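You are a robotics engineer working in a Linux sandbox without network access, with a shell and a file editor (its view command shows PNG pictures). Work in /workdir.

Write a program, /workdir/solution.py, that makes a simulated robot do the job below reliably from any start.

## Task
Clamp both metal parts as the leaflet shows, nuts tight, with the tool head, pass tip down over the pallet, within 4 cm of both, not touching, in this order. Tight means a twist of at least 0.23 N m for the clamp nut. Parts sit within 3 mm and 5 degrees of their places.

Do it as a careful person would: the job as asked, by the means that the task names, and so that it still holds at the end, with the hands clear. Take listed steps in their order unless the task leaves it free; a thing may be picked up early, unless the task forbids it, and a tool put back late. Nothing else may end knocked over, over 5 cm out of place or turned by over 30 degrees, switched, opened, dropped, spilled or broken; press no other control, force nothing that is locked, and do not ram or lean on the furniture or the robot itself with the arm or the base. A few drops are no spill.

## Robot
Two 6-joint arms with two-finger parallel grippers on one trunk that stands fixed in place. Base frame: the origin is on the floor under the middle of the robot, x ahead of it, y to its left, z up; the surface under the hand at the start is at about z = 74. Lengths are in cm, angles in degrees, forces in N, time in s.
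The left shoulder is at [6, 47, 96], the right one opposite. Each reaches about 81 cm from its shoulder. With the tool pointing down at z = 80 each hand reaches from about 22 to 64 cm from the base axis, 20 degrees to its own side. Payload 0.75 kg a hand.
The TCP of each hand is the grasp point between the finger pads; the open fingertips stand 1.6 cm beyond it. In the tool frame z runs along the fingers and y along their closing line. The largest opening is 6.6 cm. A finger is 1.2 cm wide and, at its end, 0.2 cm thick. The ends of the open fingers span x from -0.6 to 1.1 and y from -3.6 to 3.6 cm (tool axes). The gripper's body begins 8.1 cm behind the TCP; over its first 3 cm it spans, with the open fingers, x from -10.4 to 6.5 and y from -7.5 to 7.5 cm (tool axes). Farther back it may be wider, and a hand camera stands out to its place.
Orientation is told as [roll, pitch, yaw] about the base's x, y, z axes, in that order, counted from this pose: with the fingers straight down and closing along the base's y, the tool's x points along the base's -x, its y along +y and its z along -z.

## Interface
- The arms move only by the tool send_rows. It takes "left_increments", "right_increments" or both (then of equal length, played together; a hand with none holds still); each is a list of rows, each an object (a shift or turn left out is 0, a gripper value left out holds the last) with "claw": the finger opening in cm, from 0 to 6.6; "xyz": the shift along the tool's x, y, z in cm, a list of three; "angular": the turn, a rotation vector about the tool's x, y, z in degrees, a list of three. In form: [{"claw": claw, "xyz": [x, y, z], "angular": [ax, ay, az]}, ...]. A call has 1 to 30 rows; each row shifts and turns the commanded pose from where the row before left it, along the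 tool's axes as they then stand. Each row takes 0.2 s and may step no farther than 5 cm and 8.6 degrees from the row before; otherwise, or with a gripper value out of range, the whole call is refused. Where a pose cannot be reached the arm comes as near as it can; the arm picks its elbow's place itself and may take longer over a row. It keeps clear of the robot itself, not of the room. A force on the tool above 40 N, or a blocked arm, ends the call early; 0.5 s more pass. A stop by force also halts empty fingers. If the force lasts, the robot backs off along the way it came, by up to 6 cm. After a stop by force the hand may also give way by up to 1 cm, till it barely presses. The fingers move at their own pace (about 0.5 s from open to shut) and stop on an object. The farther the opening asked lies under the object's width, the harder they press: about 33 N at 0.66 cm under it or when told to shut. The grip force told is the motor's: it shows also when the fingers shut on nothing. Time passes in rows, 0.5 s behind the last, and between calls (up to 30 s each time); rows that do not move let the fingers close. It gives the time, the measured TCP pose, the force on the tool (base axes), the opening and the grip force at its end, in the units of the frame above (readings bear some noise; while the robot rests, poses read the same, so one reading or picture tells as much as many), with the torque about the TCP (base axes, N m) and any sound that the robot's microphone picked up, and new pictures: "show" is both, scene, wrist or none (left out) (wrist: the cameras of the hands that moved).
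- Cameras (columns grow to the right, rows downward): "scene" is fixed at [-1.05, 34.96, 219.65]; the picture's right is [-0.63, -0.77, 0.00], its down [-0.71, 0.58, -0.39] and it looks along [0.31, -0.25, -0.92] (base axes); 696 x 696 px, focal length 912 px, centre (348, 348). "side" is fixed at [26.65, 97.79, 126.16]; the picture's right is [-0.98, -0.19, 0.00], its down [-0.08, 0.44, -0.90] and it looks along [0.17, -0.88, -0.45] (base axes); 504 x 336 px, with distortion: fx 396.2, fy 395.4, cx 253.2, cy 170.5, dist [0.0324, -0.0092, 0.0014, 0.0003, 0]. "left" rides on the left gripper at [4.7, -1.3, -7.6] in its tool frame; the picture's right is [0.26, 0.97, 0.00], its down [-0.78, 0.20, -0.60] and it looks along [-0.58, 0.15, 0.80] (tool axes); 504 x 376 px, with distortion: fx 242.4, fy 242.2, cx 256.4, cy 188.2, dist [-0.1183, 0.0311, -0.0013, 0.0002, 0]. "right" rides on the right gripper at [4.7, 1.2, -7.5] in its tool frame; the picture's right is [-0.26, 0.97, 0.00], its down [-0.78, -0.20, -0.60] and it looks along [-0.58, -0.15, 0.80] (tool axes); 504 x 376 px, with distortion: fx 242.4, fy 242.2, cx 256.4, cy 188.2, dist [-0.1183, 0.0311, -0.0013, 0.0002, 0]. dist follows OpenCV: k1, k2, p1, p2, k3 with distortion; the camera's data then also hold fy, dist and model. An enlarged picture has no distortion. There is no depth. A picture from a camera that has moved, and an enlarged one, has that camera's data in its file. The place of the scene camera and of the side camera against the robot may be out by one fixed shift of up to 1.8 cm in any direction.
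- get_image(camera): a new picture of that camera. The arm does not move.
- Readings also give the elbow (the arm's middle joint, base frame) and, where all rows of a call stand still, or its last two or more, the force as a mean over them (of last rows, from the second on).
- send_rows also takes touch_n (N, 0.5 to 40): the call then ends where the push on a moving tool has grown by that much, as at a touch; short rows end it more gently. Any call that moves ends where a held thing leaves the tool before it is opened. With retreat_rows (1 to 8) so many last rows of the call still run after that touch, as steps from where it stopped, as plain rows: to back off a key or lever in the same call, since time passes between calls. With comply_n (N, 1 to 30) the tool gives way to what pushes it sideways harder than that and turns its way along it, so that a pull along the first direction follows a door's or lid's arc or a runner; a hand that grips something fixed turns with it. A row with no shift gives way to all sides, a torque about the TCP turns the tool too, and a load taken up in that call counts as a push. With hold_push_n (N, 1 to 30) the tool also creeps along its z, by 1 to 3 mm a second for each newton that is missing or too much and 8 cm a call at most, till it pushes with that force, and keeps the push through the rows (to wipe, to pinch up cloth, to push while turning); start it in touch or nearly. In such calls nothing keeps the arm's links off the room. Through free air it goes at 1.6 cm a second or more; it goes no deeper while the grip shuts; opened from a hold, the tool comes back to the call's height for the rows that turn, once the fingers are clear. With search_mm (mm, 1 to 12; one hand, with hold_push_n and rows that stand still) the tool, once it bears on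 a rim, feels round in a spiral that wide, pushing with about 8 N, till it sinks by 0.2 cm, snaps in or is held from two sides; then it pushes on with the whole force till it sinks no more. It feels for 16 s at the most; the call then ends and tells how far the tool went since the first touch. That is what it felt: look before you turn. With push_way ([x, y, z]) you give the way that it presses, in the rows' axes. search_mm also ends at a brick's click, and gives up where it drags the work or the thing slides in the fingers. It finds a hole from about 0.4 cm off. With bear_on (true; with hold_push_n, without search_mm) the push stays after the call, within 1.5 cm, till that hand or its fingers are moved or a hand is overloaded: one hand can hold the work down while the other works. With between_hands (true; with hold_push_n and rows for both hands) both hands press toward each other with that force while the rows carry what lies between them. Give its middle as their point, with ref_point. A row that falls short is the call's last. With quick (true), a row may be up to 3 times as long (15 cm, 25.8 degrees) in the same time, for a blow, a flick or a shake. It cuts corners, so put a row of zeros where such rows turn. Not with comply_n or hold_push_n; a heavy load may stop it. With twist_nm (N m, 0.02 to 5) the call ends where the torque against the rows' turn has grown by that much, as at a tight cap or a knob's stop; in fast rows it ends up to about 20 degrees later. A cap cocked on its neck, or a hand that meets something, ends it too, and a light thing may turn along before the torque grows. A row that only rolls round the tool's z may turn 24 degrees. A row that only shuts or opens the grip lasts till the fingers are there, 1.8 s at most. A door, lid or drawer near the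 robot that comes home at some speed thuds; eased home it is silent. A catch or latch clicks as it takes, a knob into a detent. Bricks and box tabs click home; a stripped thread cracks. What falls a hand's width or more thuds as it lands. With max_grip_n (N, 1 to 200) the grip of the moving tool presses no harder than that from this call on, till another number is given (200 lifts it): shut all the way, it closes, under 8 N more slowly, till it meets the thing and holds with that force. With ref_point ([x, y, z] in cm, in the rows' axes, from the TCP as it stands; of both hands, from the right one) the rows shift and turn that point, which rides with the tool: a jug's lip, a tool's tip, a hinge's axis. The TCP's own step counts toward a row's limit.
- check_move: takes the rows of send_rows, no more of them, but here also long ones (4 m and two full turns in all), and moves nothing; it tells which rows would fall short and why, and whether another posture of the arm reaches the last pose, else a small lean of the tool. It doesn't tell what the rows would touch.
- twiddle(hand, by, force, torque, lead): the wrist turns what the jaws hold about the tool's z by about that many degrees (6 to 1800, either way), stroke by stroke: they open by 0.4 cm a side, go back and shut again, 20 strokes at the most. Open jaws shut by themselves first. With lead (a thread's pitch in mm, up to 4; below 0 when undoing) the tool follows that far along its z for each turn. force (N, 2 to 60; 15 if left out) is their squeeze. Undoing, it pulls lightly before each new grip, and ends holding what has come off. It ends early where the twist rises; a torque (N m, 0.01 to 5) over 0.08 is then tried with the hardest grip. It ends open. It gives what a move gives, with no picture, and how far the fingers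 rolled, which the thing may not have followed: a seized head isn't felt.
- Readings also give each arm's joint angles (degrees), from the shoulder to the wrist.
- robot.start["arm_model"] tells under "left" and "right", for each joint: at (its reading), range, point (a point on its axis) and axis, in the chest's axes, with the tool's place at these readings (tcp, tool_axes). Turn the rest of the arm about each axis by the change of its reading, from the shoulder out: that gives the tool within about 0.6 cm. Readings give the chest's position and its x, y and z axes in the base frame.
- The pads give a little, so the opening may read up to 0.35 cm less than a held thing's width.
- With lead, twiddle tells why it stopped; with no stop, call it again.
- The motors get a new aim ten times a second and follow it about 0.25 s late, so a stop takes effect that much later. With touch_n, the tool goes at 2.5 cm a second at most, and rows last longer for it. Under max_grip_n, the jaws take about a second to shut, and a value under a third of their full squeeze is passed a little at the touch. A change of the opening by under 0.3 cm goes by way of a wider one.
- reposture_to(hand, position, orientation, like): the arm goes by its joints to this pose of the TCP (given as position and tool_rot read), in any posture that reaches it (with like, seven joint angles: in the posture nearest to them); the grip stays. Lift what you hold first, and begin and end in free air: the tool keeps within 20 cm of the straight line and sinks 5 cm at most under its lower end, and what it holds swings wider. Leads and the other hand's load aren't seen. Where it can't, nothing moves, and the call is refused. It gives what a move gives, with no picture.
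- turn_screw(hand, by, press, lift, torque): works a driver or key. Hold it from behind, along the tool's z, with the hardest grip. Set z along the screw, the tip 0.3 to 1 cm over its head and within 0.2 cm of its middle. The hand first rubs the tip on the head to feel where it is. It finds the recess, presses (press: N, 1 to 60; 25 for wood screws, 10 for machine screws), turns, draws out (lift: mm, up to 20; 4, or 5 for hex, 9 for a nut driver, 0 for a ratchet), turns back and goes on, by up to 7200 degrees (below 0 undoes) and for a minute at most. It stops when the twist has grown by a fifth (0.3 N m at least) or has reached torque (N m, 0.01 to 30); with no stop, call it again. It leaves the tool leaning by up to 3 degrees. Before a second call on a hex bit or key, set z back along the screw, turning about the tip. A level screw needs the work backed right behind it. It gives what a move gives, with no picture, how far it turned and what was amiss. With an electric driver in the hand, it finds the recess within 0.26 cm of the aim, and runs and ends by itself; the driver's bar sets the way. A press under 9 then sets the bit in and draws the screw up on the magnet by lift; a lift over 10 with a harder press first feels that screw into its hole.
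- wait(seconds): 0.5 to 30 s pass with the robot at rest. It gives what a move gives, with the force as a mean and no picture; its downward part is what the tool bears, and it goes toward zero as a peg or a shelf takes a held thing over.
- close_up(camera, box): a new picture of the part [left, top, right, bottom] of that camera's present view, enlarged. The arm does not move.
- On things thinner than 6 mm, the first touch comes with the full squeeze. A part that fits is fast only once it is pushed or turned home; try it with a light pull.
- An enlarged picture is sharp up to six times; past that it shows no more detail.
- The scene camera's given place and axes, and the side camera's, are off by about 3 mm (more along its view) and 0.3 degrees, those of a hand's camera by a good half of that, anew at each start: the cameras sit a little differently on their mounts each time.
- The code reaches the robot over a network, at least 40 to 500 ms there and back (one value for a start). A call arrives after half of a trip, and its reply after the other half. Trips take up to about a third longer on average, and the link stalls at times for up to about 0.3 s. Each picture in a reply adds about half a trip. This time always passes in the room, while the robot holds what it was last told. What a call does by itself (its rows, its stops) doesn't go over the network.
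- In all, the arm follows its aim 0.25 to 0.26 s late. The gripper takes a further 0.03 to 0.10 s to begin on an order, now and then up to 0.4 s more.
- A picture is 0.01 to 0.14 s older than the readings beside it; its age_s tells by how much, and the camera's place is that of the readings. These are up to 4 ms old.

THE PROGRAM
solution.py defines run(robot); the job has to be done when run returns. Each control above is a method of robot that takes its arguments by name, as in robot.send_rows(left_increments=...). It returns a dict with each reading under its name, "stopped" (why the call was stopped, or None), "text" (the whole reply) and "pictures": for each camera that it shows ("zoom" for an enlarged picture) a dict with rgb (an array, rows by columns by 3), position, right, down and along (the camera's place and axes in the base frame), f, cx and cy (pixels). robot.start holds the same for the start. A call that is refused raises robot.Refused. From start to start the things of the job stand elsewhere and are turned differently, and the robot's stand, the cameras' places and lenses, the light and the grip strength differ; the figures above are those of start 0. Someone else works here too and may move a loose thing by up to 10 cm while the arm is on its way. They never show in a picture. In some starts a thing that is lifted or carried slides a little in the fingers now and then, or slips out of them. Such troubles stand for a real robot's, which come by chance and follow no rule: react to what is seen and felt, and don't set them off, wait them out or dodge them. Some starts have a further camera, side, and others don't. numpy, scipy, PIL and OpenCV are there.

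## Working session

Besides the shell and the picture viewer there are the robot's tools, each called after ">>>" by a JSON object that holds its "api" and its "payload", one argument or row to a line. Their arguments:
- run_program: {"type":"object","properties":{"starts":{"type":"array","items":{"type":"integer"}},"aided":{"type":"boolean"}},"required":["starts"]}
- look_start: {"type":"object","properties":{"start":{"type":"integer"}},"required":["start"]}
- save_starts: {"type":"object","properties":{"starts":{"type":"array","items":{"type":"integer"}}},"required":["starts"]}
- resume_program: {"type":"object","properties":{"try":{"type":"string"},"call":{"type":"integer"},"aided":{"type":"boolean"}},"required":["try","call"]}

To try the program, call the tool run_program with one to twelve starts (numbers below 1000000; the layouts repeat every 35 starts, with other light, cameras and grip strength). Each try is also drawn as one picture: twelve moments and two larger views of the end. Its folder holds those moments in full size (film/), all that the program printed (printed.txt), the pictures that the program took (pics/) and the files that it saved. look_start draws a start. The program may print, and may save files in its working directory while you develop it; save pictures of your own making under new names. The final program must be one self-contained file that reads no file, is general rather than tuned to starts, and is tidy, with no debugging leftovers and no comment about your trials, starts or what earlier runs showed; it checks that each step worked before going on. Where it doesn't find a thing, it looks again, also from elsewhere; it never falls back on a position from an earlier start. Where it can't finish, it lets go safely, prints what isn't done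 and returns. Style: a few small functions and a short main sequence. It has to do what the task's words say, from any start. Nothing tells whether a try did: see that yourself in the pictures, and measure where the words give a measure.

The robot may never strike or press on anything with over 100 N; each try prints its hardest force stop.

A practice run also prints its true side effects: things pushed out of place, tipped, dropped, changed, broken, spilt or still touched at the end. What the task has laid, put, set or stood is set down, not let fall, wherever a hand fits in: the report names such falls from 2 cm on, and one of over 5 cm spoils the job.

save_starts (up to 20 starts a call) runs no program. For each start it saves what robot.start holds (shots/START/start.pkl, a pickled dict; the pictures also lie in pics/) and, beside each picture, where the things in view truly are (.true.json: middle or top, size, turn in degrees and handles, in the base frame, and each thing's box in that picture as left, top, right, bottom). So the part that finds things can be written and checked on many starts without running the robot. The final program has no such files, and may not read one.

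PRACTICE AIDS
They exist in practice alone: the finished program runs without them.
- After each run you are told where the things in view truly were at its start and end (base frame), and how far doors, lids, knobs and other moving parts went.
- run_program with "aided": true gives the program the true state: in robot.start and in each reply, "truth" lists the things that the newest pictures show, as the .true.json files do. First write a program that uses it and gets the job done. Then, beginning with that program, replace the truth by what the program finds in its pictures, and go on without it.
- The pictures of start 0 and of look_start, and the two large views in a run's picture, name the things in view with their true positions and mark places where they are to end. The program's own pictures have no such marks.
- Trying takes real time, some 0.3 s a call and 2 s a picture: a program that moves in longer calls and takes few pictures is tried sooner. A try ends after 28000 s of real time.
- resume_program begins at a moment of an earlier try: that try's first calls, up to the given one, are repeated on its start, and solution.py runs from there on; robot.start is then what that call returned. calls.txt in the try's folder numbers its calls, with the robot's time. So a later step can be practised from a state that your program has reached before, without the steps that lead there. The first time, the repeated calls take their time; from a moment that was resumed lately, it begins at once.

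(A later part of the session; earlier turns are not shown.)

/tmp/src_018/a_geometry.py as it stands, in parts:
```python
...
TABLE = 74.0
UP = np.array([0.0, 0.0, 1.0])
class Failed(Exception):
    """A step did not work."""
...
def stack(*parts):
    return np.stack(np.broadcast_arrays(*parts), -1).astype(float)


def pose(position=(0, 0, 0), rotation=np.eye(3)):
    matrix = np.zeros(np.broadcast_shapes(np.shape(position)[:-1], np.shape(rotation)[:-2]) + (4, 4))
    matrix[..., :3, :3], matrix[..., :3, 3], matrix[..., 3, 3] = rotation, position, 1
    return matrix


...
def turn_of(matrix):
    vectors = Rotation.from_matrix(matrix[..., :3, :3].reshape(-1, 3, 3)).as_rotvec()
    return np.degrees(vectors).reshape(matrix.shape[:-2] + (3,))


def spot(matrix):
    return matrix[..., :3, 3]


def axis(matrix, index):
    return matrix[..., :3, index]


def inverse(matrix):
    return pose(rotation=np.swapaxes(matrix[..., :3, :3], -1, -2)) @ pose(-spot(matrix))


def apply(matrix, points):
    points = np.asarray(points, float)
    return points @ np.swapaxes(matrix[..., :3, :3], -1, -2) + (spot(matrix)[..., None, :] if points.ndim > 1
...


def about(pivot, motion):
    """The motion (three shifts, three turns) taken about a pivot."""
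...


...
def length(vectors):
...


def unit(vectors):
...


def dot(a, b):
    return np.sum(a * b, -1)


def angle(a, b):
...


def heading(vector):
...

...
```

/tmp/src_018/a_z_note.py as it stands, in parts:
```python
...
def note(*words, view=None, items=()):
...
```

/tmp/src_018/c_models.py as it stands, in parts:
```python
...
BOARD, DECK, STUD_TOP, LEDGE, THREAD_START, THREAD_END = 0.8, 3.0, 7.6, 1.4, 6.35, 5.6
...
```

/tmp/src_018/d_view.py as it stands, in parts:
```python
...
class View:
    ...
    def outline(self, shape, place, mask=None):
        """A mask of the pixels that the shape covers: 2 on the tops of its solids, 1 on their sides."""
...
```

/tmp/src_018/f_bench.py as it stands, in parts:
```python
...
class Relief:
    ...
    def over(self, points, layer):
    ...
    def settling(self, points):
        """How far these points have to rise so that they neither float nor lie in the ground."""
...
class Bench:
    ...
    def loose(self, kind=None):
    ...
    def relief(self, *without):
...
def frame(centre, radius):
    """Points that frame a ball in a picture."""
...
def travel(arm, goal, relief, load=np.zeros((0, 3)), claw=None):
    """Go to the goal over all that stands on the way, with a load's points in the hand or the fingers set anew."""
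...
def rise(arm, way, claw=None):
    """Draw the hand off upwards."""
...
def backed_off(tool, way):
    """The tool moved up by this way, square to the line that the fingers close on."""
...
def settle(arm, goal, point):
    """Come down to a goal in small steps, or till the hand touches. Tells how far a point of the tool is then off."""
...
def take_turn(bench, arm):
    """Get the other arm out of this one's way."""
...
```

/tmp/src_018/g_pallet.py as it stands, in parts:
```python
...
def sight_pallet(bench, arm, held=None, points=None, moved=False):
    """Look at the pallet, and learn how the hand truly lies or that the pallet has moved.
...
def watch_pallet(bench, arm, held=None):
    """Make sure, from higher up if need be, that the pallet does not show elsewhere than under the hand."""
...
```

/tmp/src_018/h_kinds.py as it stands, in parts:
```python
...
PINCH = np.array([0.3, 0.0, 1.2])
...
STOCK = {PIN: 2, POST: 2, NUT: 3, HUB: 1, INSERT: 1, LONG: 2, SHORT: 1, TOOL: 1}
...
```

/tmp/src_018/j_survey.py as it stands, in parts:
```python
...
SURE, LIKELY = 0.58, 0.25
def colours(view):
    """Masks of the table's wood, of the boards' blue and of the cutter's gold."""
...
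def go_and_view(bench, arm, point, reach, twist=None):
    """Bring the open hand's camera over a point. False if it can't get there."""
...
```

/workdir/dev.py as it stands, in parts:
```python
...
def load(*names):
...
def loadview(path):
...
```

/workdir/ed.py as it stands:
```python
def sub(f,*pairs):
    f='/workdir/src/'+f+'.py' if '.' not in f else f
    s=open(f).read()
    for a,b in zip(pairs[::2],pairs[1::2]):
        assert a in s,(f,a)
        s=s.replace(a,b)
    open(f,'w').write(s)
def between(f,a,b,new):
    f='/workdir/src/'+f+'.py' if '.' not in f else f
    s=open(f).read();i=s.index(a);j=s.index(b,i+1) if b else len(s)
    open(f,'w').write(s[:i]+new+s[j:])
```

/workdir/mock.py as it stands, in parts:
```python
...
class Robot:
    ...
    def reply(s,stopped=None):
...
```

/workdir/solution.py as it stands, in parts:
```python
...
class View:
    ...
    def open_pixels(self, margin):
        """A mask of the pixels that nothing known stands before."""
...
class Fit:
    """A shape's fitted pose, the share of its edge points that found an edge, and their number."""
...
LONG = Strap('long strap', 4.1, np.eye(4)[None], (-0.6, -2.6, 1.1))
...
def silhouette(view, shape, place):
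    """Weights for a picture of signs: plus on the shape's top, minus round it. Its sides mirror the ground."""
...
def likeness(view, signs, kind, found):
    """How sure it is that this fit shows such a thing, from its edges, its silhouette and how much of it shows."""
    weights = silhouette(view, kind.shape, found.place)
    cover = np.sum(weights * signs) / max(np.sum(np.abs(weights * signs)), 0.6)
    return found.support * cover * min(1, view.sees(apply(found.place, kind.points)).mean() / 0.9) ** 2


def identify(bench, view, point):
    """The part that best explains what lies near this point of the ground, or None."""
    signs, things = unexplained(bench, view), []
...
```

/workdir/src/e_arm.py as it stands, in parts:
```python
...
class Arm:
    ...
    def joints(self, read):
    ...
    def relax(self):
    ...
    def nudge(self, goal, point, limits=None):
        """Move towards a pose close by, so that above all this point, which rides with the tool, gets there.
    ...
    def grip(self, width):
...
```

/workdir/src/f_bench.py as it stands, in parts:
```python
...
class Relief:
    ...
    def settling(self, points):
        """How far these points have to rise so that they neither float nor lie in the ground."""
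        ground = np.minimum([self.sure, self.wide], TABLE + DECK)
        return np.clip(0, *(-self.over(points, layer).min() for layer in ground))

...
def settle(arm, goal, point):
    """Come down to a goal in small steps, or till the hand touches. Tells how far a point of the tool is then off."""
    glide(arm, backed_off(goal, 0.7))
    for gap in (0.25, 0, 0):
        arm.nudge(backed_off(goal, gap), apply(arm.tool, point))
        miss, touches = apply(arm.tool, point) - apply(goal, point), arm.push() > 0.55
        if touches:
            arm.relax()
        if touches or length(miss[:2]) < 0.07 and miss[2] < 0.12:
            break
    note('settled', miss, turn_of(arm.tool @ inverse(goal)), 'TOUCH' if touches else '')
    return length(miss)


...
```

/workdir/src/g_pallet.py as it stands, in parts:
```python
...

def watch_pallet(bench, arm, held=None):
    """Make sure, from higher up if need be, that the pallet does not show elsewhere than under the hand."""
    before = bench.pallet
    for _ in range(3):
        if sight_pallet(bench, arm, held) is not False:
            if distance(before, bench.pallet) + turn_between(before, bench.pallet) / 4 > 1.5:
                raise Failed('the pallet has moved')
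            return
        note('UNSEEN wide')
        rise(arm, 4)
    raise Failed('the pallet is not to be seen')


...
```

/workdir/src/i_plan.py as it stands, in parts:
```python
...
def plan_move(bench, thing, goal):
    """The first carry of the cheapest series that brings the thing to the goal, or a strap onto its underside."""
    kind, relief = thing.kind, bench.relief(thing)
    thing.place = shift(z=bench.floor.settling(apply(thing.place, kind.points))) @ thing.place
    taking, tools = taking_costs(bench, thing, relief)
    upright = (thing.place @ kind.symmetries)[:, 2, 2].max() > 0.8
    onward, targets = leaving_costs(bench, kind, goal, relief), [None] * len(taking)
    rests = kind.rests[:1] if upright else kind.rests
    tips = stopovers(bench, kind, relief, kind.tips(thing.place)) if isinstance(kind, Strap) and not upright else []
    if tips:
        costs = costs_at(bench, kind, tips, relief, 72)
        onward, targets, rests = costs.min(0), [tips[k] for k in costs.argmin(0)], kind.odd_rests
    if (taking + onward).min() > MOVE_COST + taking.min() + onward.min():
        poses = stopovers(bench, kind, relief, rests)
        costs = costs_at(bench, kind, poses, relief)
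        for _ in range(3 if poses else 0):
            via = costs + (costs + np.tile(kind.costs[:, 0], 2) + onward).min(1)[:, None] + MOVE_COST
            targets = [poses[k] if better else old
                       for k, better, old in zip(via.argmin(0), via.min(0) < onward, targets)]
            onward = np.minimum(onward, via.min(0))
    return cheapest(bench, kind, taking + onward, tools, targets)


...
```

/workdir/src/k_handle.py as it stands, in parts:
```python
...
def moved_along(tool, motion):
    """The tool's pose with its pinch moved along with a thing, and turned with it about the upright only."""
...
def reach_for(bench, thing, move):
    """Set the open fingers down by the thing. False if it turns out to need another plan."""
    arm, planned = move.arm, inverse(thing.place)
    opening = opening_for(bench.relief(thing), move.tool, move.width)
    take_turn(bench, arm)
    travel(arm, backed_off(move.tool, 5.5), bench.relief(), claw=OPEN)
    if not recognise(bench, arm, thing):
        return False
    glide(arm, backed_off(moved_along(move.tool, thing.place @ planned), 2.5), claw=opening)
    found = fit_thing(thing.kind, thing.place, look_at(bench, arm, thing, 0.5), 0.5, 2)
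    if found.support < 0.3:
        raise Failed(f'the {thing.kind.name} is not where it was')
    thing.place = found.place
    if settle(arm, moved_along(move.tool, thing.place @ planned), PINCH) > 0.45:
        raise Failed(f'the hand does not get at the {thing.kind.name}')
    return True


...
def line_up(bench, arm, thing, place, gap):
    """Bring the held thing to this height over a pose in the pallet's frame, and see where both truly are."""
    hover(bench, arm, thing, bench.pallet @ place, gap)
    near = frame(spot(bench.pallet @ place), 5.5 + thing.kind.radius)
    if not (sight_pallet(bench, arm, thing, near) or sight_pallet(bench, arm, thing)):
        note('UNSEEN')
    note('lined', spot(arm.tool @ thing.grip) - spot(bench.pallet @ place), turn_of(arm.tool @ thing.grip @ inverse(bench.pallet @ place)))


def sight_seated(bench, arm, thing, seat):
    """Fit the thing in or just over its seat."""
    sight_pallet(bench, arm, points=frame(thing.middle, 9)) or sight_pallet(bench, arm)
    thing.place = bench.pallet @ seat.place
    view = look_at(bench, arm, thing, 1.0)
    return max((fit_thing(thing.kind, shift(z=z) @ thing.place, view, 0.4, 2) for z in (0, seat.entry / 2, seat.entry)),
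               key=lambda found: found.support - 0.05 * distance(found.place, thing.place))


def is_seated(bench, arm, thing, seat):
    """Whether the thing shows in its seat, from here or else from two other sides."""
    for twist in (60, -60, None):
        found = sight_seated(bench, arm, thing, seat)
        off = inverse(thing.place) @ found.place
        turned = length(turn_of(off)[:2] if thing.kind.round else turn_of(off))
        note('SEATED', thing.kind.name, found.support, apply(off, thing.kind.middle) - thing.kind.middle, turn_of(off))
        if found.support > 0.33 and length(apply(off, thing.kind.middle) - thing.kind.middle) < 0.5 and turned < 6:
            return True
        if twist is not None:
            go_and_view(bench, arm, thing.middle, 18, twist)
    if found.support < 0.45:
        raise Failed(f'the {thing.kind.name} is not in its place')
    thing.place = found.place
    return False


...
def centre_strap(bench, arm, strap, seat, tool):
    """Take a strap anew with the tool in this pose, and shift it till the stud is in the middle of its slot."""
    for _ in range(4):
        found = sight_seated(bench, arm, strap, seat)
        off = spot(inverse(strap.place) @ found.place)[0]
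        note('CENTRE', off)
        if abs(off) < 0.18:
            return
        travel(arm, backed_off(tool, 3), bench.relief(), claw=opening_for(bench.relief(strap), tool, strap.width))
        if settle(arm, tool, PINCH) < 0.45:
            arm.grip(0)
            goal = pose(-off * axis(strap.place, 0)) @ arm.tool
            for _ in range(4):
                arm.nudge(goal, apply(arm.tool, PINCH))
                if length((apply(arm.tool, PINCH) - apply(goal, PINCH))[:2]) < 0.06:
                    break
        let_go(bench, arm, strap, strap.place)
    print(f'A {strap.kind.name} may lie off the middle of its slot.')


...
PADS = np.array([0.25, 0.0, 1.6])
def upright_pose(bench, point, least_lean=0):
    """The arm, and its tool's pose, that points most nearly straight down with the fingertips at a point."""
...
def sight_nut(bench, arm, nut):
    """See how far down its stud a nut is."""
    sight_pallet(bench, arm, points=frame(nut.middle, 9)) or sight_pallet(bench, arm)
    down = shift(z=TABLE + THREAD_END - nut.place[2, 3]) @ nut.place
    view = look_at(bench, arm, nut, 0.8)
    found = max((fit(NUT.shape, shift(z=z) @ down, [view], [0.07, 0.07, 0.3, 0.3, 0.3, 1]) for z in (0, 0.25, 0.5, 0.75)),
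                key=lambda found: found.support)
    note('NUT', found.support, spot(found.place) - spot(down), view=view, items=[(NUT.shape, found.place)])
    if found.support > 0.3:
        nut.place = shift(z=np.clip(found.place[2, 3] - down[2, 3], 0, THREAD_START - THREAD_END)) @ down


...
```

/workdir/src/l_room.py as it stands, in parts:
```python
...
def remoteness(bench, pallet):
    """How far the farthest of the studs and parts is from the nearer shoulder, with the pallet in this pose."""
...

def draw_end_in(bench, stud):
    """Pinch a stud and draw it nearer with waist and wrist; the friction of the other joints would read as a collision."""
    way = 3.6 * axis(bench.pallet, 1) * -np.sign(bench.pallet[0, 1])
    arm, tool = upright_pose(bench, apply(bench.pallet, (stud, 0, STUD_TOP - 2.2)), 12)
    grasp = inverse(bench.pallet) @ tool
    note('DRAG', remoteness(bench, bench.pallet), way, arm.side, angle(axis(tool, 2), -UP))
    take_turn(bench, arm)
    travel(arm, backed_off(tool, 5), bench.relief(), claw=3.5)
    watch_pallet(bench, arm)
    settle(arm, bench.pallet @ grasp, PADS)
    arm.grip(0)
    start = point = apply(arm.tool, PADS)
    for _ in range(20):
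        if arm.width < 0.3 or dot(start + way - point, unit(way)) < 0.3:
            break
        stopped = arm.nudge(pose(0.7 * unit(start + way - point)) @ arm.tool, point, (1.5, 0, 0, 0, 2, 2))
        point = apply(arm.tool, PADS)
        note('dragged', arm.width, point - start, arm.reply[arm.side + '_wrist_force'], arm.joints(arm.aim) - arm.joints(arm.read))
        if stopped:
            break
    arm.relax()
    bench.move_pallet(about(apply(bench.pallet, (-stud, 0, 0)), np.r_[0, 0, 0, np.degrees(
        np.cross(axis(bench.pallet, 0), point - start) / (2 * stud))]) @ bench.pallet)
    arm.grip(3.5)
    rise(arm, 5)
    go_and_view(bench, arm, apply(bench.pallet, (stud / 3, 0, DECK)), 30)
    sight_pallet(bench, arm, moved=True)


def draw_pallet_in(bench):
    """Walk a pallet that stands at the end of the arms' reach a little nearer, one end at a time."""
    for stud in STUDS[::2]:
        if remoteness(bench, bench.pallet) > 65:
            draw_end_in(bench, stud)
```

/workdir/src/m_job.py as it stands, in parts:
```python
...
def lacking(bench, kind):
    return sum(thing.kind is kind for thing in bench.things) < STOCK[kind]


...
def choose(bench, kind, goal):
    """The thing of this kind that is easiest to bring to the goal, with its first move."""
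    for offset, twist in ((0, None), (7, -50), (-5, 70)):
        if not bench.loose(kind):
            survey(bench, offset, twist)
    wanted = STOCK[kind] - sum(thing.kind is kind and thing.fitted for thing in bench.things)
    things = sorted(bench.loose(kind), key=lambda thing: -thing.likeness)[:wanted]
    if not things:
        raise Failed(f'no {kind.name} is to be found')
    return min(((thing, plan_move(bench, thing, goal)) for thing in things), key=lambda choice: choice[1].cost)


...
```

```bash
cd /workdir; python3 - <<'E'
from ed import *
between('l_room','def draw_end_in','def draw_pallet_in','''def draw_end_in(bench, stud):
    """Pinch a stud, one finger behind it, and draw it nearer with waist and wrist, whose friction is small."""
    way = 3.6 * axis(bench.pallet, 1) * -np.sign(bench.pallet[0, 1])
    arm, tool = upright_pose(bench, apply(bench.pallet, (stud, 0, STUD_TOP - 2.4)), 7.5)
    grasp = inverse(bench.pallet) @ tool @ about(PADS, stack(0, 0, 0, 0, 0, heading(way @ tool[:3, :3]) % 180 - 90))
    note('DRAG', remoteness(bench, bench.pallet), way, arm.side, angle(axis(tool, 2), -UP), axis(bench.pallet @ grasp, 1))
    take_turn(bench, arm)
    travel(arm, backed_off(bench.pallet @ grasp, 5), bench.relief(), claw=3.5)
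    watch_pallet(bench, arm)
    settle(arm, bench.pallet @ grasp, PADS)
    arm.grip(0)
    goal = apply(arm.tool, PADS) + way
    for _ in range(20):
        point = apply(arm.tool, PADS)
        note('dragged', arm.width, point - goal, arm.reply[arm.side + '_wrist_force'], arm.joints(arm.aim) - arm.joints(arm.read))
        if arm.width < 0.3 or dot(goal - point, unit(way)) < 0.3:
            break
        if arm.nudge(pose(0.6 * unit(goal - point)) @ arm.tool, point, (1.5, 0, 0, 0, 2, 2)):
            break
    arm.relax()
    arm.grip(3.5)
    rise(arm, 5)
    go_and_view(bench, arm, apply(bench.pallet, (stud / 3, 0, DECK)), 30)
    sight_pallet(bench, arm, moved=True)


''')
# straps that lie askew on their stud
sub('k_handle','''    """Whether the thing shows in its seat, from here or else from two other sides."""
    for twist in (60, -60, None):''','''    """Whether the thing shows in its seat, from here or else from two other sides. A strap may still lie askew."""
    weights = (1, 1, 0 if thing.kind.round else 0.25 if isinstance(thing.kind, Strap) else 1)
    for twist in (60, -60, None):''',
"turned = length(turn_of(off)[:2] if thing.kind.round else turn_of(off))","turned = length(turn_of(off) * weights)",
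'''    """Take a strap anew with the tool in this pose, and shift it till the stud is in the middle of its slot."""
    for _ in range(4):
        found = sight_seated(bench, arm, strap, seat)
        off = spot(inverse(strap.place) @ found.place)[0]
        note('CENTRE', off)
        if abs(off) < 0.18:
            return''','''    """Take a strap anew with the tool in this pose, which sets it straight, and shift it till the stud is in the
    middle of its slot."""
    for _ in range(5):
        found = sight_seated(bench, arm, strap, seat)
        off, askew = spot(inverse(strap.place) @ found.place)[0], turn_of(inverse(strap.place) @ found.place)[2]
        note('CENTRE', off, askew)
        if abs(off) < 0.18 and abs(askew) < 2.8:
            return''',
"print(f'A {strap.kind.name} may lie off the middle of its slot.')","print(f'A {strap.kind.name} may lie a little off its place.')",
'''    if settle(arm, moved_along(move.tool, thing.place @ planned), PINCH) > 0.45:
        raise Failed(f'the hand does not get at the {thing.kind.name}')
    return True''','''    if settle(arm, moved_along(move.tool, thing.place @ planned), PINCH) < 0.45:
        return True
    note('TROUBLE does not get at', thing.kind.name)
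    bench.misses.append(move.tool)
    rise(arm, 3)
    return False''')
sub('f_bench','for gap in (0.25, 0, 0):','for gap in (0.25, 0, 0, 0):','length(miss[:2]) < 0.07 and miss[2] < 0.12:','length(miss[:2]) < 0.07 and -0.3 < miss[2] < 0.12:',
'''        ground = np.minimum([self.sure, self.wide], TABLE + DECK)
        return np.clip(0, *(-self.over(points, layer).min() for layer in ground))''','''        return np.clip(0, *(-self.over(points, layer).min() for layer in (np.minimum(self.sure, TABLE + DECK), self.wide)))''')
sub('i_plan','bench.floor.settling(apply(thing.place, kind.points))','bench.relief(*bench.loose()).settling(apply(thing.place, kind.points))')
sub('m_job','return sum(thing.kind is kind for thing in bench.things) < STOCK[kind]','return sum(thing.kind is kind and thing.likeness >= LIKELY for thing in bench.things) < STOCK[kind]',
'''"""The thing of this kind that is easiest to bring to the goal, with its first move."""''','''"""The thing of this kind that lies in the way at the goal or is easiest to bring there, with its first move."""''',
'''        raise Failed(f'no {kind.name} is to be found')
''','''        raise Failed(f'no {kind.name} is to be found')
    things = [thing for thing in things if length(thing.middle - apply(goal.places[0], kind.middle)) < kind.radius + 3] or things
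''')
E
sed -n 55,108p src/h_kinds.py; grep -n "tones" src/d_view.py | head -5
```

```text
    def spread(self, place, off):
        """How far it may be from a pose at rest. Only long and lying things rest aslant."""
        return [off, off, 0.08, 0.4, 0.4, 8] if self.radius < 2.5 and abs(place[2, 2]) > 0.9 else [off, off, 0.15, 4, 4, 8]

    def resting(self, turned):
        """The pose, turned like that, with its foot on the level of the origin and its middle over that."""
        middle = apply(turned, self.middle)
        return shift(-middle[0], -middle[1], -apply(turned, self.shape.extent())[:, 2].min()) @ turned


class Strap(Kind):
    """A strap may come to lie on its side or its back if it falls. Stood on an edge in one of its tips, it topples
    onto its underside."""

    def __init__(self, name, tail, symmetries, places):
        holds = [(shift(x, 0, z), 2.4, bite) for z, bite in ((0.6, 0.25), (0.9, 0.15)) for x in places]
        holds += [(shift(places[0], 0, 0.8), 2.4, 0.2)]
        holds += [(shift(places[0], 0.75 * side, 0.6) @ turn(x=-90 * side), 1.2, 0.3) for side in (-1, 1)]
        holds += [(shift(x, 0, 0.5) @ turn(x=180), 2.4, 0.2) for x in places[1:]]
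        super().__init__(name, strap_shape(tail), symmetries, (0,), holds, UPRIGHT)
        bites = [[max(self.shape.gap(apply(grasp @ slanted, stack((0, 0.3, 0.6), side * (width / 2 - 0.25), 1.35))).min()
                      for side in (-1, 1)) < 0 for slanted in SLANTED] for grasp, width in zip(self.grasps, self.widths)]
        self.costs[~np.array(bites) & (np.abs(SLANTS) > 10)] = np.inf
        self.odd_rests = [self.resting(turn(x=roll)) for roll in (-90, 90, 180)]
        self.end_for_end, self.over = about(self.middle, np.array([(0, 0, 0, 0, 0, 180), (0, 0, 0, 180, 0, 0)]))

    def tips(self, place):
        tilts = ((-54, 0), (54, 0)) if place[2, 2] > -0.5 else ((0, -70), (0, 70))
        return [self.resting(turn(*tilt)) for tilt in tilts]

    def rests_after(self, fallen):
        return self.rests + self.odd_rests[:2 * fallen]

    def twins(self, place):
        return [place, place @ self.end_for_end] if len(self.symmetries) == 1 and abs(place[2, 2]) > 0.8 else [place]


ANY_LEAN, UPRIGHT = np.arange(-180, 180, 7.5), np.arange(-52.5, 53, 7.5)
PIN = Kind('dowel pin', pin_shape(), np.vstack([SPINS, shift(z=2.6) @ turn(y=180) @ SPINS]), (0, 90),
           [(shift(z=2.0), 1.2, 0.25)], np.arange(-90, 91, 7.5))
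POST = Kind('heel post', post_shape(), SPINS, (0, 90, 180),
            [(shift(z=1.9), 2.2, 0.3), (shift(z=0.25), 1.0, 0.2)], ANY_LEAN)
NUT = Kind('clamp nut', nut_shape(), SPINS, (0, 90, 180),
           [(shift(z=2.0), 2.8, 0.5), (shift(z=0.3), 1.7, 0.3)], ANY_LEAN)
HUB = Kind('hub blank', hub_shape(), SPINS, (0,), [(shift(z=2.6), 5.2, 0.5)], UPRIGHT, 1.4)
INSERT = Kind('tread insert', insert_shape(), HALF_TURNS, (0,),
              [(shift(x, 0, 1.3), 5.4, 0.5) for x in (0, -1, 1)], UPRIGHT, 2.9)
LONG = Strap('long strap', 4.1, np.eye(4)[None], (-0.6, -2.6, 1.1))
SHORT = Strap('short strap', 2.9, HALF_TURNS, (0, -1.2, 1.2))
TOOL = Kind('tool head', tool_shape(), SPINS, (90,), [(shift(z=8.95), 4.6, 0.8)], ANY_LEAN, 3.5)
PARTS = (PIN, POST, NUT, HUB, INSERT, LONG, SHORT)
STOCK = {PIN: 2, POST: 2, NUT: 3, HUB: 1, INSERT: 1, LONG: 2, SHORT: 1, TOOL: 1}


15:        self.tones = cv2.GaussianBlur(cv2.merge([(red + green + blue) / 3, red - blue, green - (red + blue) / 2]),
108:        left, middle, right = (self.sample(self.tones, line + k * side) for k in (-1, 0, 1))
184:    smooth = cv2.GaussianBlur(view.tones, (0, 0), 0.7 * stride)
```

```bash
cd /workdir; cat dev.py | head -50; cat src/a_z_note.py | head -50; grep -h "blob.*strap" runs/018_start32/log.txt | head -20
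```

```text
import pickle,cv2,numpy as np
from mont import mont
from scipy.spatial.transform import Rotation as Rot
def proj(p,X):
    d=np.asarray(X)-p['position'];z=d@p['along']
    return np.stack([p['cx']-.5+p['f']*(d@p['right'])/z,p['cy']-.5+p['f']*(d@p['down'])/z],-1)
def rectify(p,o,ex,ey,xr,yr,res):
    xs=np.arange(xr[0],xr[1],res);ys=np.arange(yr[1],yr[0],-res)
    X=np.asarray(o)+xs[None,:,None]*ex+ys[:,None,None]*ey
    uv=proj(p,X).astype(np.float32)
    return cv2.remap(p['rgb'][:,:,::-1],uv[...,0],uv[...,1],cv2.INTER_LINEAR)
def grid(im,xr,yr,res,step=1):
    im=im.copy()
    for x in np.arange(np.ceil(xr[0]),xr[1],step):
        u=int(round((x-xr[0])/res));cv2.line(im,(u,0),(u,10),(0,0,255),1);cv2.putText(im,f'{x:g}',(u-6,22),0,.35,(0,0,255),1)
    for y in np.arange(np.ceil(yr[0]),yr[1],step):
        v=int(round((yr[1]-y)/res));cv2.line(im,(0,v),(10,v),(0,0,255),1);cv2.putText(im,f'{y:g}',(12,v+4),0,.35,(0,0,255),1)
    return im
import glob as _g
def load(*names):
    import builtins,sys
    g=sys._getframe(1).f_globals
    for f in sorted(_g.glob('/workdir/src/[a-y]_*.py')):
        if not names or f.split('/')[-1][0] in names: exec(compile(open(f).read(),f,'exec'),g)
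    if 'publish' in g: g['publish']()
def draw(v,items,k=1,col=(0,255,0),im=None,r=8):
    if im is None: im=cv2.resize(v.rgb[:,:,::-1],None,fx=k,fy=k,interpolation=cv2.INTER_CUBIC)
    for sh,pl in items:
        for p in v.edges(sh,pl)[1]: cv2.circle(im,tuple(int(round(c)) for c in ((p+.5)*k-.5)*16),r,col,-1,cv2.LINE_AA,4)
    return im

def loadview(path):
    import sys
    d=pickle.load(open(path,'rb'));V=sys.modules['sol'].View;sh=lambda s:sys.modules['sol'].all_shapes()[s] if isinstance(s,int) else s
    v=V(dict(rgb=cv2.imdecode(d['png'],1),f=d['f'],cx=d['centre'][0]+.5,cy=d['centre'][1]+.5),d['camera'],[(sh(s),p,m) for s,p,m in d['blockers']])
    v.items=[(sh(s),p) for s,p in d['items']];v.words=d['words'];return v
def calls(run):
    out=[];f=open(run+'/calls.pkl','rb')
    while 1:
        try: out.append(pickle.load(f))
        except EOFError: return out
def truth_of(s):
    import json
    th={}
    for cam in ('scene','side','left','right'):
        try: t=json.load(open(f'/workdir/shots/{s%35}/pics/000_{cam}.true.json'))['things']
        except Exception as e: continue
        for o in t: th[(o['name'],tuple(o['centre']))]=o
    return list(th.values())


# DEV-BEGIN
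import os, pickle, time, sys, types, traceback
__name__ = 'sol'
NOTES = {'n': 0, 'calls': 0, 't': 0.0}


def note(*words, view=None, items=()):
    def text(w):
        if isinstance(w, np.ndarray):
            return np.array2string(w, precision=2, suppress_small=True, floatmode='fixed')
        return f'{w:.2f}' if isinstance(w, (float, np.floating)) else str(w)
    tag = ''
    if view is not None and not os.environ.get('NOPICS'):
        NOTES['n'] += 1
        tag = f' #{NOTES["n"]}'
        im = np.ascontiguousarray(view.rgb[:, :, ::-1])
        for k, (sh, pl) in enumerate(items):
            for p in view.edges(sh, pl)[1]:
                cv2.circle(im, tuple(int(round(c)) for c in p * 16), 9, [(0, 255, 0), (0, 0, 255), (255, 255, 0)][k % 3], -1, cv2.LINE_AA, 4)
        cv2.putText(im, f'{NOTES["n"]} {words[0]} {text(words[1]) if len(words) > 1 else ""}', (3, 14), 0, .5, (0, 255, 255))
        os.makedirs('dbg', exist_ok=True)
        cv2.imwrite(f'dbg/{NOTES["n"]:03d}.jpg', im, [cv2.IMWRITE_JPEG_QUALITY, 90])
        pickle.dump(dict(png=cv2.imencode('.png', view.rgb)[1], f=view.f, centre=view.centre, camera=view.camera, blockers=[(shape_key(s), p, m) for s, p, m in view.blockers], items=[(shape_key(s), p) for s, p in items], words=words), open(f'dbg/{NOTES["n"]:03d}.pkl', 'wb')) if NOTES.get('keep') else None
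    with open('log.txt', 'a') as f:
        f.write(f'[{NOTES["calls"]} {NOTES["t"]:.0f}s] ' + ' '.join(text(w) for w in words) + tag + '\n')


def all_shapes():
    return [PALLET, LEAFLET, PLATE, *BOARDS] + [k.shape for k in STOCK]


def shape_key(s):
    return all_shapes().index(s) if s in all_shapes() else s


class Recorder:
    def __init__(self, robot):
        self.robot, self.start, self.Refused = robot, robot.start, robot.Refused
        self.file = open('calls.pkl', 'wb')
        self.dump('start', {}, robot.start)

    def dump(self, name, kw, reply):
        slim = dict(reply)
        slim['pictures'] = {}
        pickle.dump((name, kw, slim), self.file)
        self.file.flush()

    def __getattr__(self, name):
[63 85s] blob [ 57.10 -26.11  74.00] 2.86 short strap [ 57.45 -26.13  74.70] 0.53 #30
[73 95s] blob [ 29.74 -29.39  74.80] 3.65 long strap [ 29.37 -29.34  75.76] 0.57 #39
[79 100s] blob [ 29.26 -29.09  74.80] 3.68 long strap [ 29.27 -29.25  75.88] 0.43 #44
[80 100s] blob [ 29.43 -45.39  74.00] 3.73 long strap [ 29.46 -45.58  75.11] 0.51 #45
[83 108s] blob [ 56.75 -26.23  74.00] 2.80 short strap [ 57.29 -25.87  74.63] 0.61 #47
[84 108s] blob [ 53.48 -33.65  74.80] 7.65 short strap [ 57.29 -25.85  74.64] 0.66 #48
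[87 112s] blob [ 54.38 -33.92  74.00] 6.47 short strap [ 57.36 -26.08  74.66] 0.27 #51
[99 124s] blob [ 29.60 -45.35  74.00] 3.86 long strap [ 29.47 -45.51  75.08] 0.50 #59
[115 140s] blob [40.07 30.12 74.80] 5.19 short strap [39.83 26.92 75.54] 0.26 #70
[612 731s] blob [ 31.96 -43.47  74.00] 1.80 long strap [ 29.52 -44.18  75.14] 0.38 #274
[627 751s] blob [ 24.98 -33.58  74.80] 3.53 long strap [ 24.64 -32.00  76.31] 0.55 #282
[628 751s] blob [ 29.09 -43.98  74.00] 3.59 long strap [ 29.10 -44.02  74.79] 0.54 #284
[654 798s] blob [ 25.00 -33.43  74.80] 3.69 long strap [ 24.64 -31.97  76.31] 0.51 #293
[655 798s] blob [ 29.09 -44.01  74.00] 3.60 long strap [ 29.10 -44.02  74.85] 0.57 #295
```

```bash
cd /workdir; cat > /tmp/x.py <<'E'
from dev import *; load()
import glob,re
out=[]
for f in sorted(glob.glob('runs/01[68]_start*/log.txt')):
    for l in open(f):
        m=re.search(r'blob .*(long strap|short strap) .* ([0-9.]+) #(\d+)',l)
        if m:
            p=f.replace('log.txt',f'dbg/{int(m[3]):03d}.pkl')
            try: v=loadview(p)
            except Exception as e: continue
            sh,pl=v.items[0]
            wood,blue,_=colours(v)
            mask=v.outline(sh,pl)==2
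            if not mask.any() or not (wood|blue).any(): continue
            out.append((np.median(v.tones[...,0][mask])-np.median(v.tones[...,0][wood|blue]),float(m[2]),pl[2,2],p))
out.sort()
print(len(out),np.percentile([o[0] for o in out if o[1]>0.45],[0,5,50,90,95,99,100]))
for o in out[-25:]: print('%.2f %.2f %.2f %s'%o)
E
python3 - < /tmp/x.py
```

```text
232 [-0.55768824 -0.49552541 -0.28722072  0.1331038   0.183272    0.32308829
  0.39019012]
0.16 0.35 0.98 runs/018_start59/dbg/040.pkl
0.16 0.36 1.00 runs/018_start61/dbg/040.pkl
0.17 0.68 1.00 runs/016_start26/dbg/038.pkl
0.17 0.56 0.99 runs/018_start61/dbg/034.pkl
0.18 0.57 0.99 runs/016_start26/dbg/035.pkl
0.18 0.59 1.00 runs/018_start61/dbg/037.pkl
0.20 0.52 0.98 runs/016_start29/dbg/036.pkl
0.21 0.55 0.98 runs/018_start39/dbg/189.pkl
0.21 0.65 0.97 runs/016_start25/dbg/039.pkl
0.21 0.35 1.00 runs/018_start61/dbg/039.pkl
0.25 0.58 1.00 runs/018_start33/dbg/041.pkl
0.27 0.52 1.00 runs/018_start61/dbg/053.pkl
0.31 0.29 1.00 runs/018_start61/dbg/052.pkl
0.31 0.54 0.99 runs/018_start59/dbg/039.pkl
0.35 0.52 0.99 runs/018_start33/dbg/027.pkl
0.37 0.35 0.95 runs/016_start31/dbg/087.pkl
0.39 0.59 0.99 runs/016_start24/dbg/038.pkl
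0.57 0.26 0.97 runs/016_start28/dbg/053.pkl
0.59 0.27 0.99 runs/016_start27/dbg/070.pkl
0.59 0.26 1.00 runs/018_start59/dbg/086.pkl
0.63 0.28 0.97 runs/018_start63/dbg/055.pkl
0.63 0.28 0.95 runs/018_start62/dbg/087.pkl
0.63 0.27 0.95 runs/016_start27/dbg/082.pkl
0.85 0.27 0.99 runs/018_start41/dbg/071.pkl
0.88 0.26 1.00 runs/018_start32/dbg/070.pkl
```

```bash
cd /workdir; cat > /tmp/x.py <<'E'
from dev import *; load()
for p in ('runs/018_start32/dbg/282.pkl','runs/018_start32/dbg/293.pkl'):
    v=loadview(p);sh,pl=v.items[0]
    wood,blue,_=colours(v);o=v.outline(sh,pl);L=v.tones[...,0];g=np.median(L[wood|blue])
    print(pl[2,2],(o==2).sum(),(o==1).sum(),np.percentile(L[o==2],[10,25,50,75,90])-g,np.percentile(L[o>0],[10,25,50,75,90])-g)
    cv2.imwrite('/tmp/o.png',np.hstack([v.rgb[...,::-1],np.dstack([o*100]*3).astype(np.uint8)]))
E
python3 - < /tmp/x.py; grep -n "def outline" -A16 src/d_view.py
```

```text
0.10845660325569785 11387 1672 [-0.12208462 -0.02752471  0.1218586   0.59105563  0.63473854] [-0.12231655 -0.03021169  0.13272429  0.60350204  0.63553209]
0.098484334360629 10802 1614 [-0.12100692 -0.02376807  0.11683965  0.5506736   0.57262969] [-0.11902356 -0.02709258  0.1236968   0.55746508  0.57287002]
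70:    def outline(self, shape, place, mask=None):
71-        """A mask of the pixels that the shape covers: 2 on the tops of its solids, 1 on their sides."""
72-        mask = np.zeros(self.size[::-1], np.uint8) if mask is None else mask
73-        for points in sorted((apply(place, corners) for corners in shape.corners), key=lambda solid: solid[:, 2].max()):
74-            if ((points - self.eye) @ axis(self.camera, 2)).min() > 0.3:
75-                upper = points[points[:, 2] > points[:, 2].min() + 0.3 * np.ptp(points[:, 2])]
76-                for value, part in ((1, points), (2, upper)):
77-                    pixels = np.clip(self.project(part), -4000, 4000)
78-                    cv2.fillConvexPoly(mask, cv2.convexHull(np.round(pixels).astype(np.int32)), value)
79-        return mask
80-
81-    def open_pixels(self, margin):
82-        """A mask of the pixels that nothing known stands before."""
83-        mask = np.zeros(self.size[::-1], np.uint8)
84-        for shape, place, _ in self.blockers:
85-            self.outline(shape, place, mask)
86-        return (cv2.dilate(mask, np.ones((2 * margin + 1,) * 2)) == 0).astype(np.uint8)
```

```bash
cd /workdir; python3 - <<'E'
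from ed import *
sub('j_survey','''    """How sure it is that this fit shows such a thing, from its edges, its silhouette and how much of it shows."""
    weights = silhouette(view, kind.shape, found.place)
''','''    """How sure it is that this fit shows such a thing, from its edges, its silhouette and how much of it shows.

    A board's white label has the outline of a strap on its side.
    """
    weights, light = silhouette(view, kind.shape, found.place), view.tones[..., 0]
    if isinstance(kind, Strap) and abs(found.place[2, 2]) < 0.5:
        signs = np.where(light > np.median(np.r_[light[signs < 0], 4.8]) + 0.4, -1, signs)
''')
E
cat > /tmp/x.py <<'E'
from dev import *; load()
for p in ('runs/018_start32/dbg/282.pkl','runs/018_start32/dbg/293.pkl'):
    v=loadview(p);sh,pl=v.items[0]
    wood,blue,_=colours(v);signs=np.where(wood|blue,-1,1)*v.open_pixels(2).astype(np.float32)
    print(likeness(v,signs,LONG,Fit(pl,0.77,100)))
E
python3 - < /tmp/x.py
cat > strip.py <<'E'
"""Build the final solution.py: all sources without the development notes."""
import ast,glob,re
text=''.join(open(f).read() for f in sorted(glob.glob('/workdir/src/[a-z]_*.py')) if 'a_z_note' not in f)
lines=text.split('\n');drop=set()
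def is_note(n):
    if not isinstance(n,ast.Expr): return False
    v=n.value.body if isinstance(n.value,ast.IfExp) else n.value
    return isinstance(v,ast.Call) and getattr(v.func,'id','')=='note'
for n in ast.walk(ast.parse(text)):
    for field in ('body','orelse'):
        body=getattr(n,field,None)
        if isinstance(body,list) and body:
            assert not all(map(is_note,body)),lines[body[0].lineno-1]
            for s in body:
                if is_note(s): drop|=set(range(s.lineno-1,s.end_lineno))
text='\n'.join(l for k,l in enumerate(lines) if k not in drop)
assert 'note(' not in text
compile(text,'solution.py','exec');open('/workdir/solution.py','w').write(text)
tree=ast.parse(text);names={n.id for n in ast.walk(tree) if isinstance(n,ast.Name) and isinstance(n.ctx,ast.Load)}|{n.attr for n in ast.walk(tree) if isinstance(n,ast.Attribute)}
print(text.count('\n'),'lines; long:',[(k+1,len(l)) for k,l in enumerate(text.split('\n')) if len(l)>124])
for n in ast.walk(tree):
    if isinstance(n,(ast.FunctionDef,ast.ClassDef)) and n.name not in names and not n.name.startswith('__'): print('unused',n.name)
    if isinstance(n,ast.FunctionDef):
        loads={m.id for m in ast.walk(n) if isinstance(m,ast.Name) and isinstance(m.ctx,ast.Load)}
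        for m in ast.walk(n):
            if isinstance(m,ast.Name) and isinstance(m.ctx,ast.Store) and m.id not in loads and m.id!='_': print('unused local',n.name,m.id)
            if isinstance(m,ast.arg) and m.arg not in loads and m.arg!='self': print('unused arg',n.name,m.arg)
            if isinstance(m,ast.ExceptHandler) and m.name and m.name not in loads: print('unused exception',n.name,m.name)
    if isinstance(n,ast.Module):
        for s in n.body:
            if isinstance(s,ast.Assign):
                for m in ast.walk(s):
                    if isinstance(m,ast.Name) and isinstance(m.ctx,ast.Store) and m.id not in names: print('unused global',m.id)
            if isinstance(s,(ast.Import,ast.ImportFrom)):
                for a in s.names:
                    if (a.asname or a.name) not in names: print('unused import',a.name)
E
python3 strip.py; grep -n "note(" src/[b-y]*.py | grep -v "^src/[a-z_]*.py:[0-9]*: *note(" | head; sed -n 1,30p src/a_geometry.py
```

```text
0.2633328002659472
0.2614257117478289
"""Set up a machining pallet as its leaflet shows, then pass the tool head over it.

The hand cameras do all the measuring: drawn models of the pallet and the parts are fitted to the edges in
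their pictures. Lengths are in cm, angles in degrees, and a pose is a 4 x 4 matrix or a stack of them.
"""
import copy
import functools
import itertools
from dataclasses import dataclass, replace

import cv2
import numpy as np
from scipy.optimize import lsq_linear
from scipy.spatial import ConvexHull
from scipy.spatial.transform import Rotation

cv2.setNumThreads(1)
TABLE = 74.0
UP = np.array([0.0, 0.0, 1.0])


class Failed(Exception):
    """A step did not work."""


# ---------------------------------------------------------------- poses

def stack(*parts):
    return np.stack(np.broadcast_arrays(*parts), -1).astype(float)
Traceback (most recent call last):
  File "/workdir/strip.py", line 13, in <module>
    assert not all(map(is_note,body)),lines[body[0].lineno-1]
           ^^^^^^^^^^^^^^^^^^^^^^^^^^
AssertionError:         note('UNSEEN')
```

```bash
cd /workdir; python3 - <<'E'
from ed import *
sub('j_survey','''    if isinstance(kind, Strap) and abs(found.place[2, 2]) < 0.5:
        signs = np.where(light > np.median(np.r_[light[signs < 0], 4.8]) + 0.4, -1, signs)
''','''    if isinstance(kind, Strap) and abs(found.place[2, 2]) < 0.5:
        if np.sum(weights[(weights > 0) & (light > np.median(np.r_[light[signs < 0], 4.8]) + 0.4)]) > 0.12:
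            return 0.0
''')
sub('k_handle','''    if not (sight_pallet(bench, arm, thing, near) or sight_pallet(bench, arm, thing)):
        note('UNSEEN')
''','''    sight_pallet_near(bench, arm, near, thing)
''',
"    near = frame(spot(bench.pallet @ place), 5.5 + thing.kind.radius)\n    sight_pallet_near(bench, arm, near, thing)","    sight_pallet_near(bench, arm, frame(spot(bench.pallet @ place), 5.5 + thing.kind.radius), thing)",
"sight_pallet(bench, arm, points=frame(thing.middle, 9)) or sight_pallet(bench, arm)","sight_pallet_near(bench, arm, frame(thing.middle, 9))",
"sight_pallet(bench, arm, points=frame(nut.middle, 9)) or sight_pallet(bench, arm)","sight_pallet_near(bench, arm, frame(nut.middle, 9))")
sub('g_pallet','''def watch_pallet(''','''def sight_pallet_near(bench, arm, points, held=None):
    """Look at the pallet round these points, or else at all that shows of it."""
    if not sight_pallet(bench, arm, held, points):
        sight_pallet(bench, arm, held)


def watch_pallet(''')
E
python3 - < /tmp/x.py; grep -n -B1 -A2 "note('TROUBLE\|note('gone" src/[b-y]*.py
```

```text
0.0
0.0
src/j_survey.py-190-            if mask.any() and signs[mask].mean() < -0.96:
src/j_survey.py:191:                note('gone', thing.kind.name, thing.middle)
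src/j_survey.py-192-                bench.things.remove(thing)
src/j_survey.py-193-
--
src/k_handle.py-123-        return True
src/k_handle.py:124:    note('TROUBLE does not get at', thing.kind.name)
src/k_handle.py-125-    bench.misses.append(move.tool)
src/k_handle.py-126-    rise(arm, 3)
--
src/k_handle.py-238-        except Failed as trouble:
src/k_handle.py:239:            note('TROUBLE aside', trouble)
src/k_handle.py-240-            if not holds(arm, thing):
src/k_handle.py-241-                raise
--
src/k_handle.py-433-        except Failed as trouble:
src/k_handle.py:434:            note('TROUBLE', trouble)
src/k_handle.py-435-        arm.roll(0, claw=NUT_OPENING)
src/k_handle.py-436-        rise(arm, 2.5)
--
src/m_job.py-66-        except Failed as trouble:
src/m_job.py:67:            note('TROUBLE', trouble)
src/m_job.py-68-            if thing.fitted:
src/m_job.py-69-                return move.arm, thing
```

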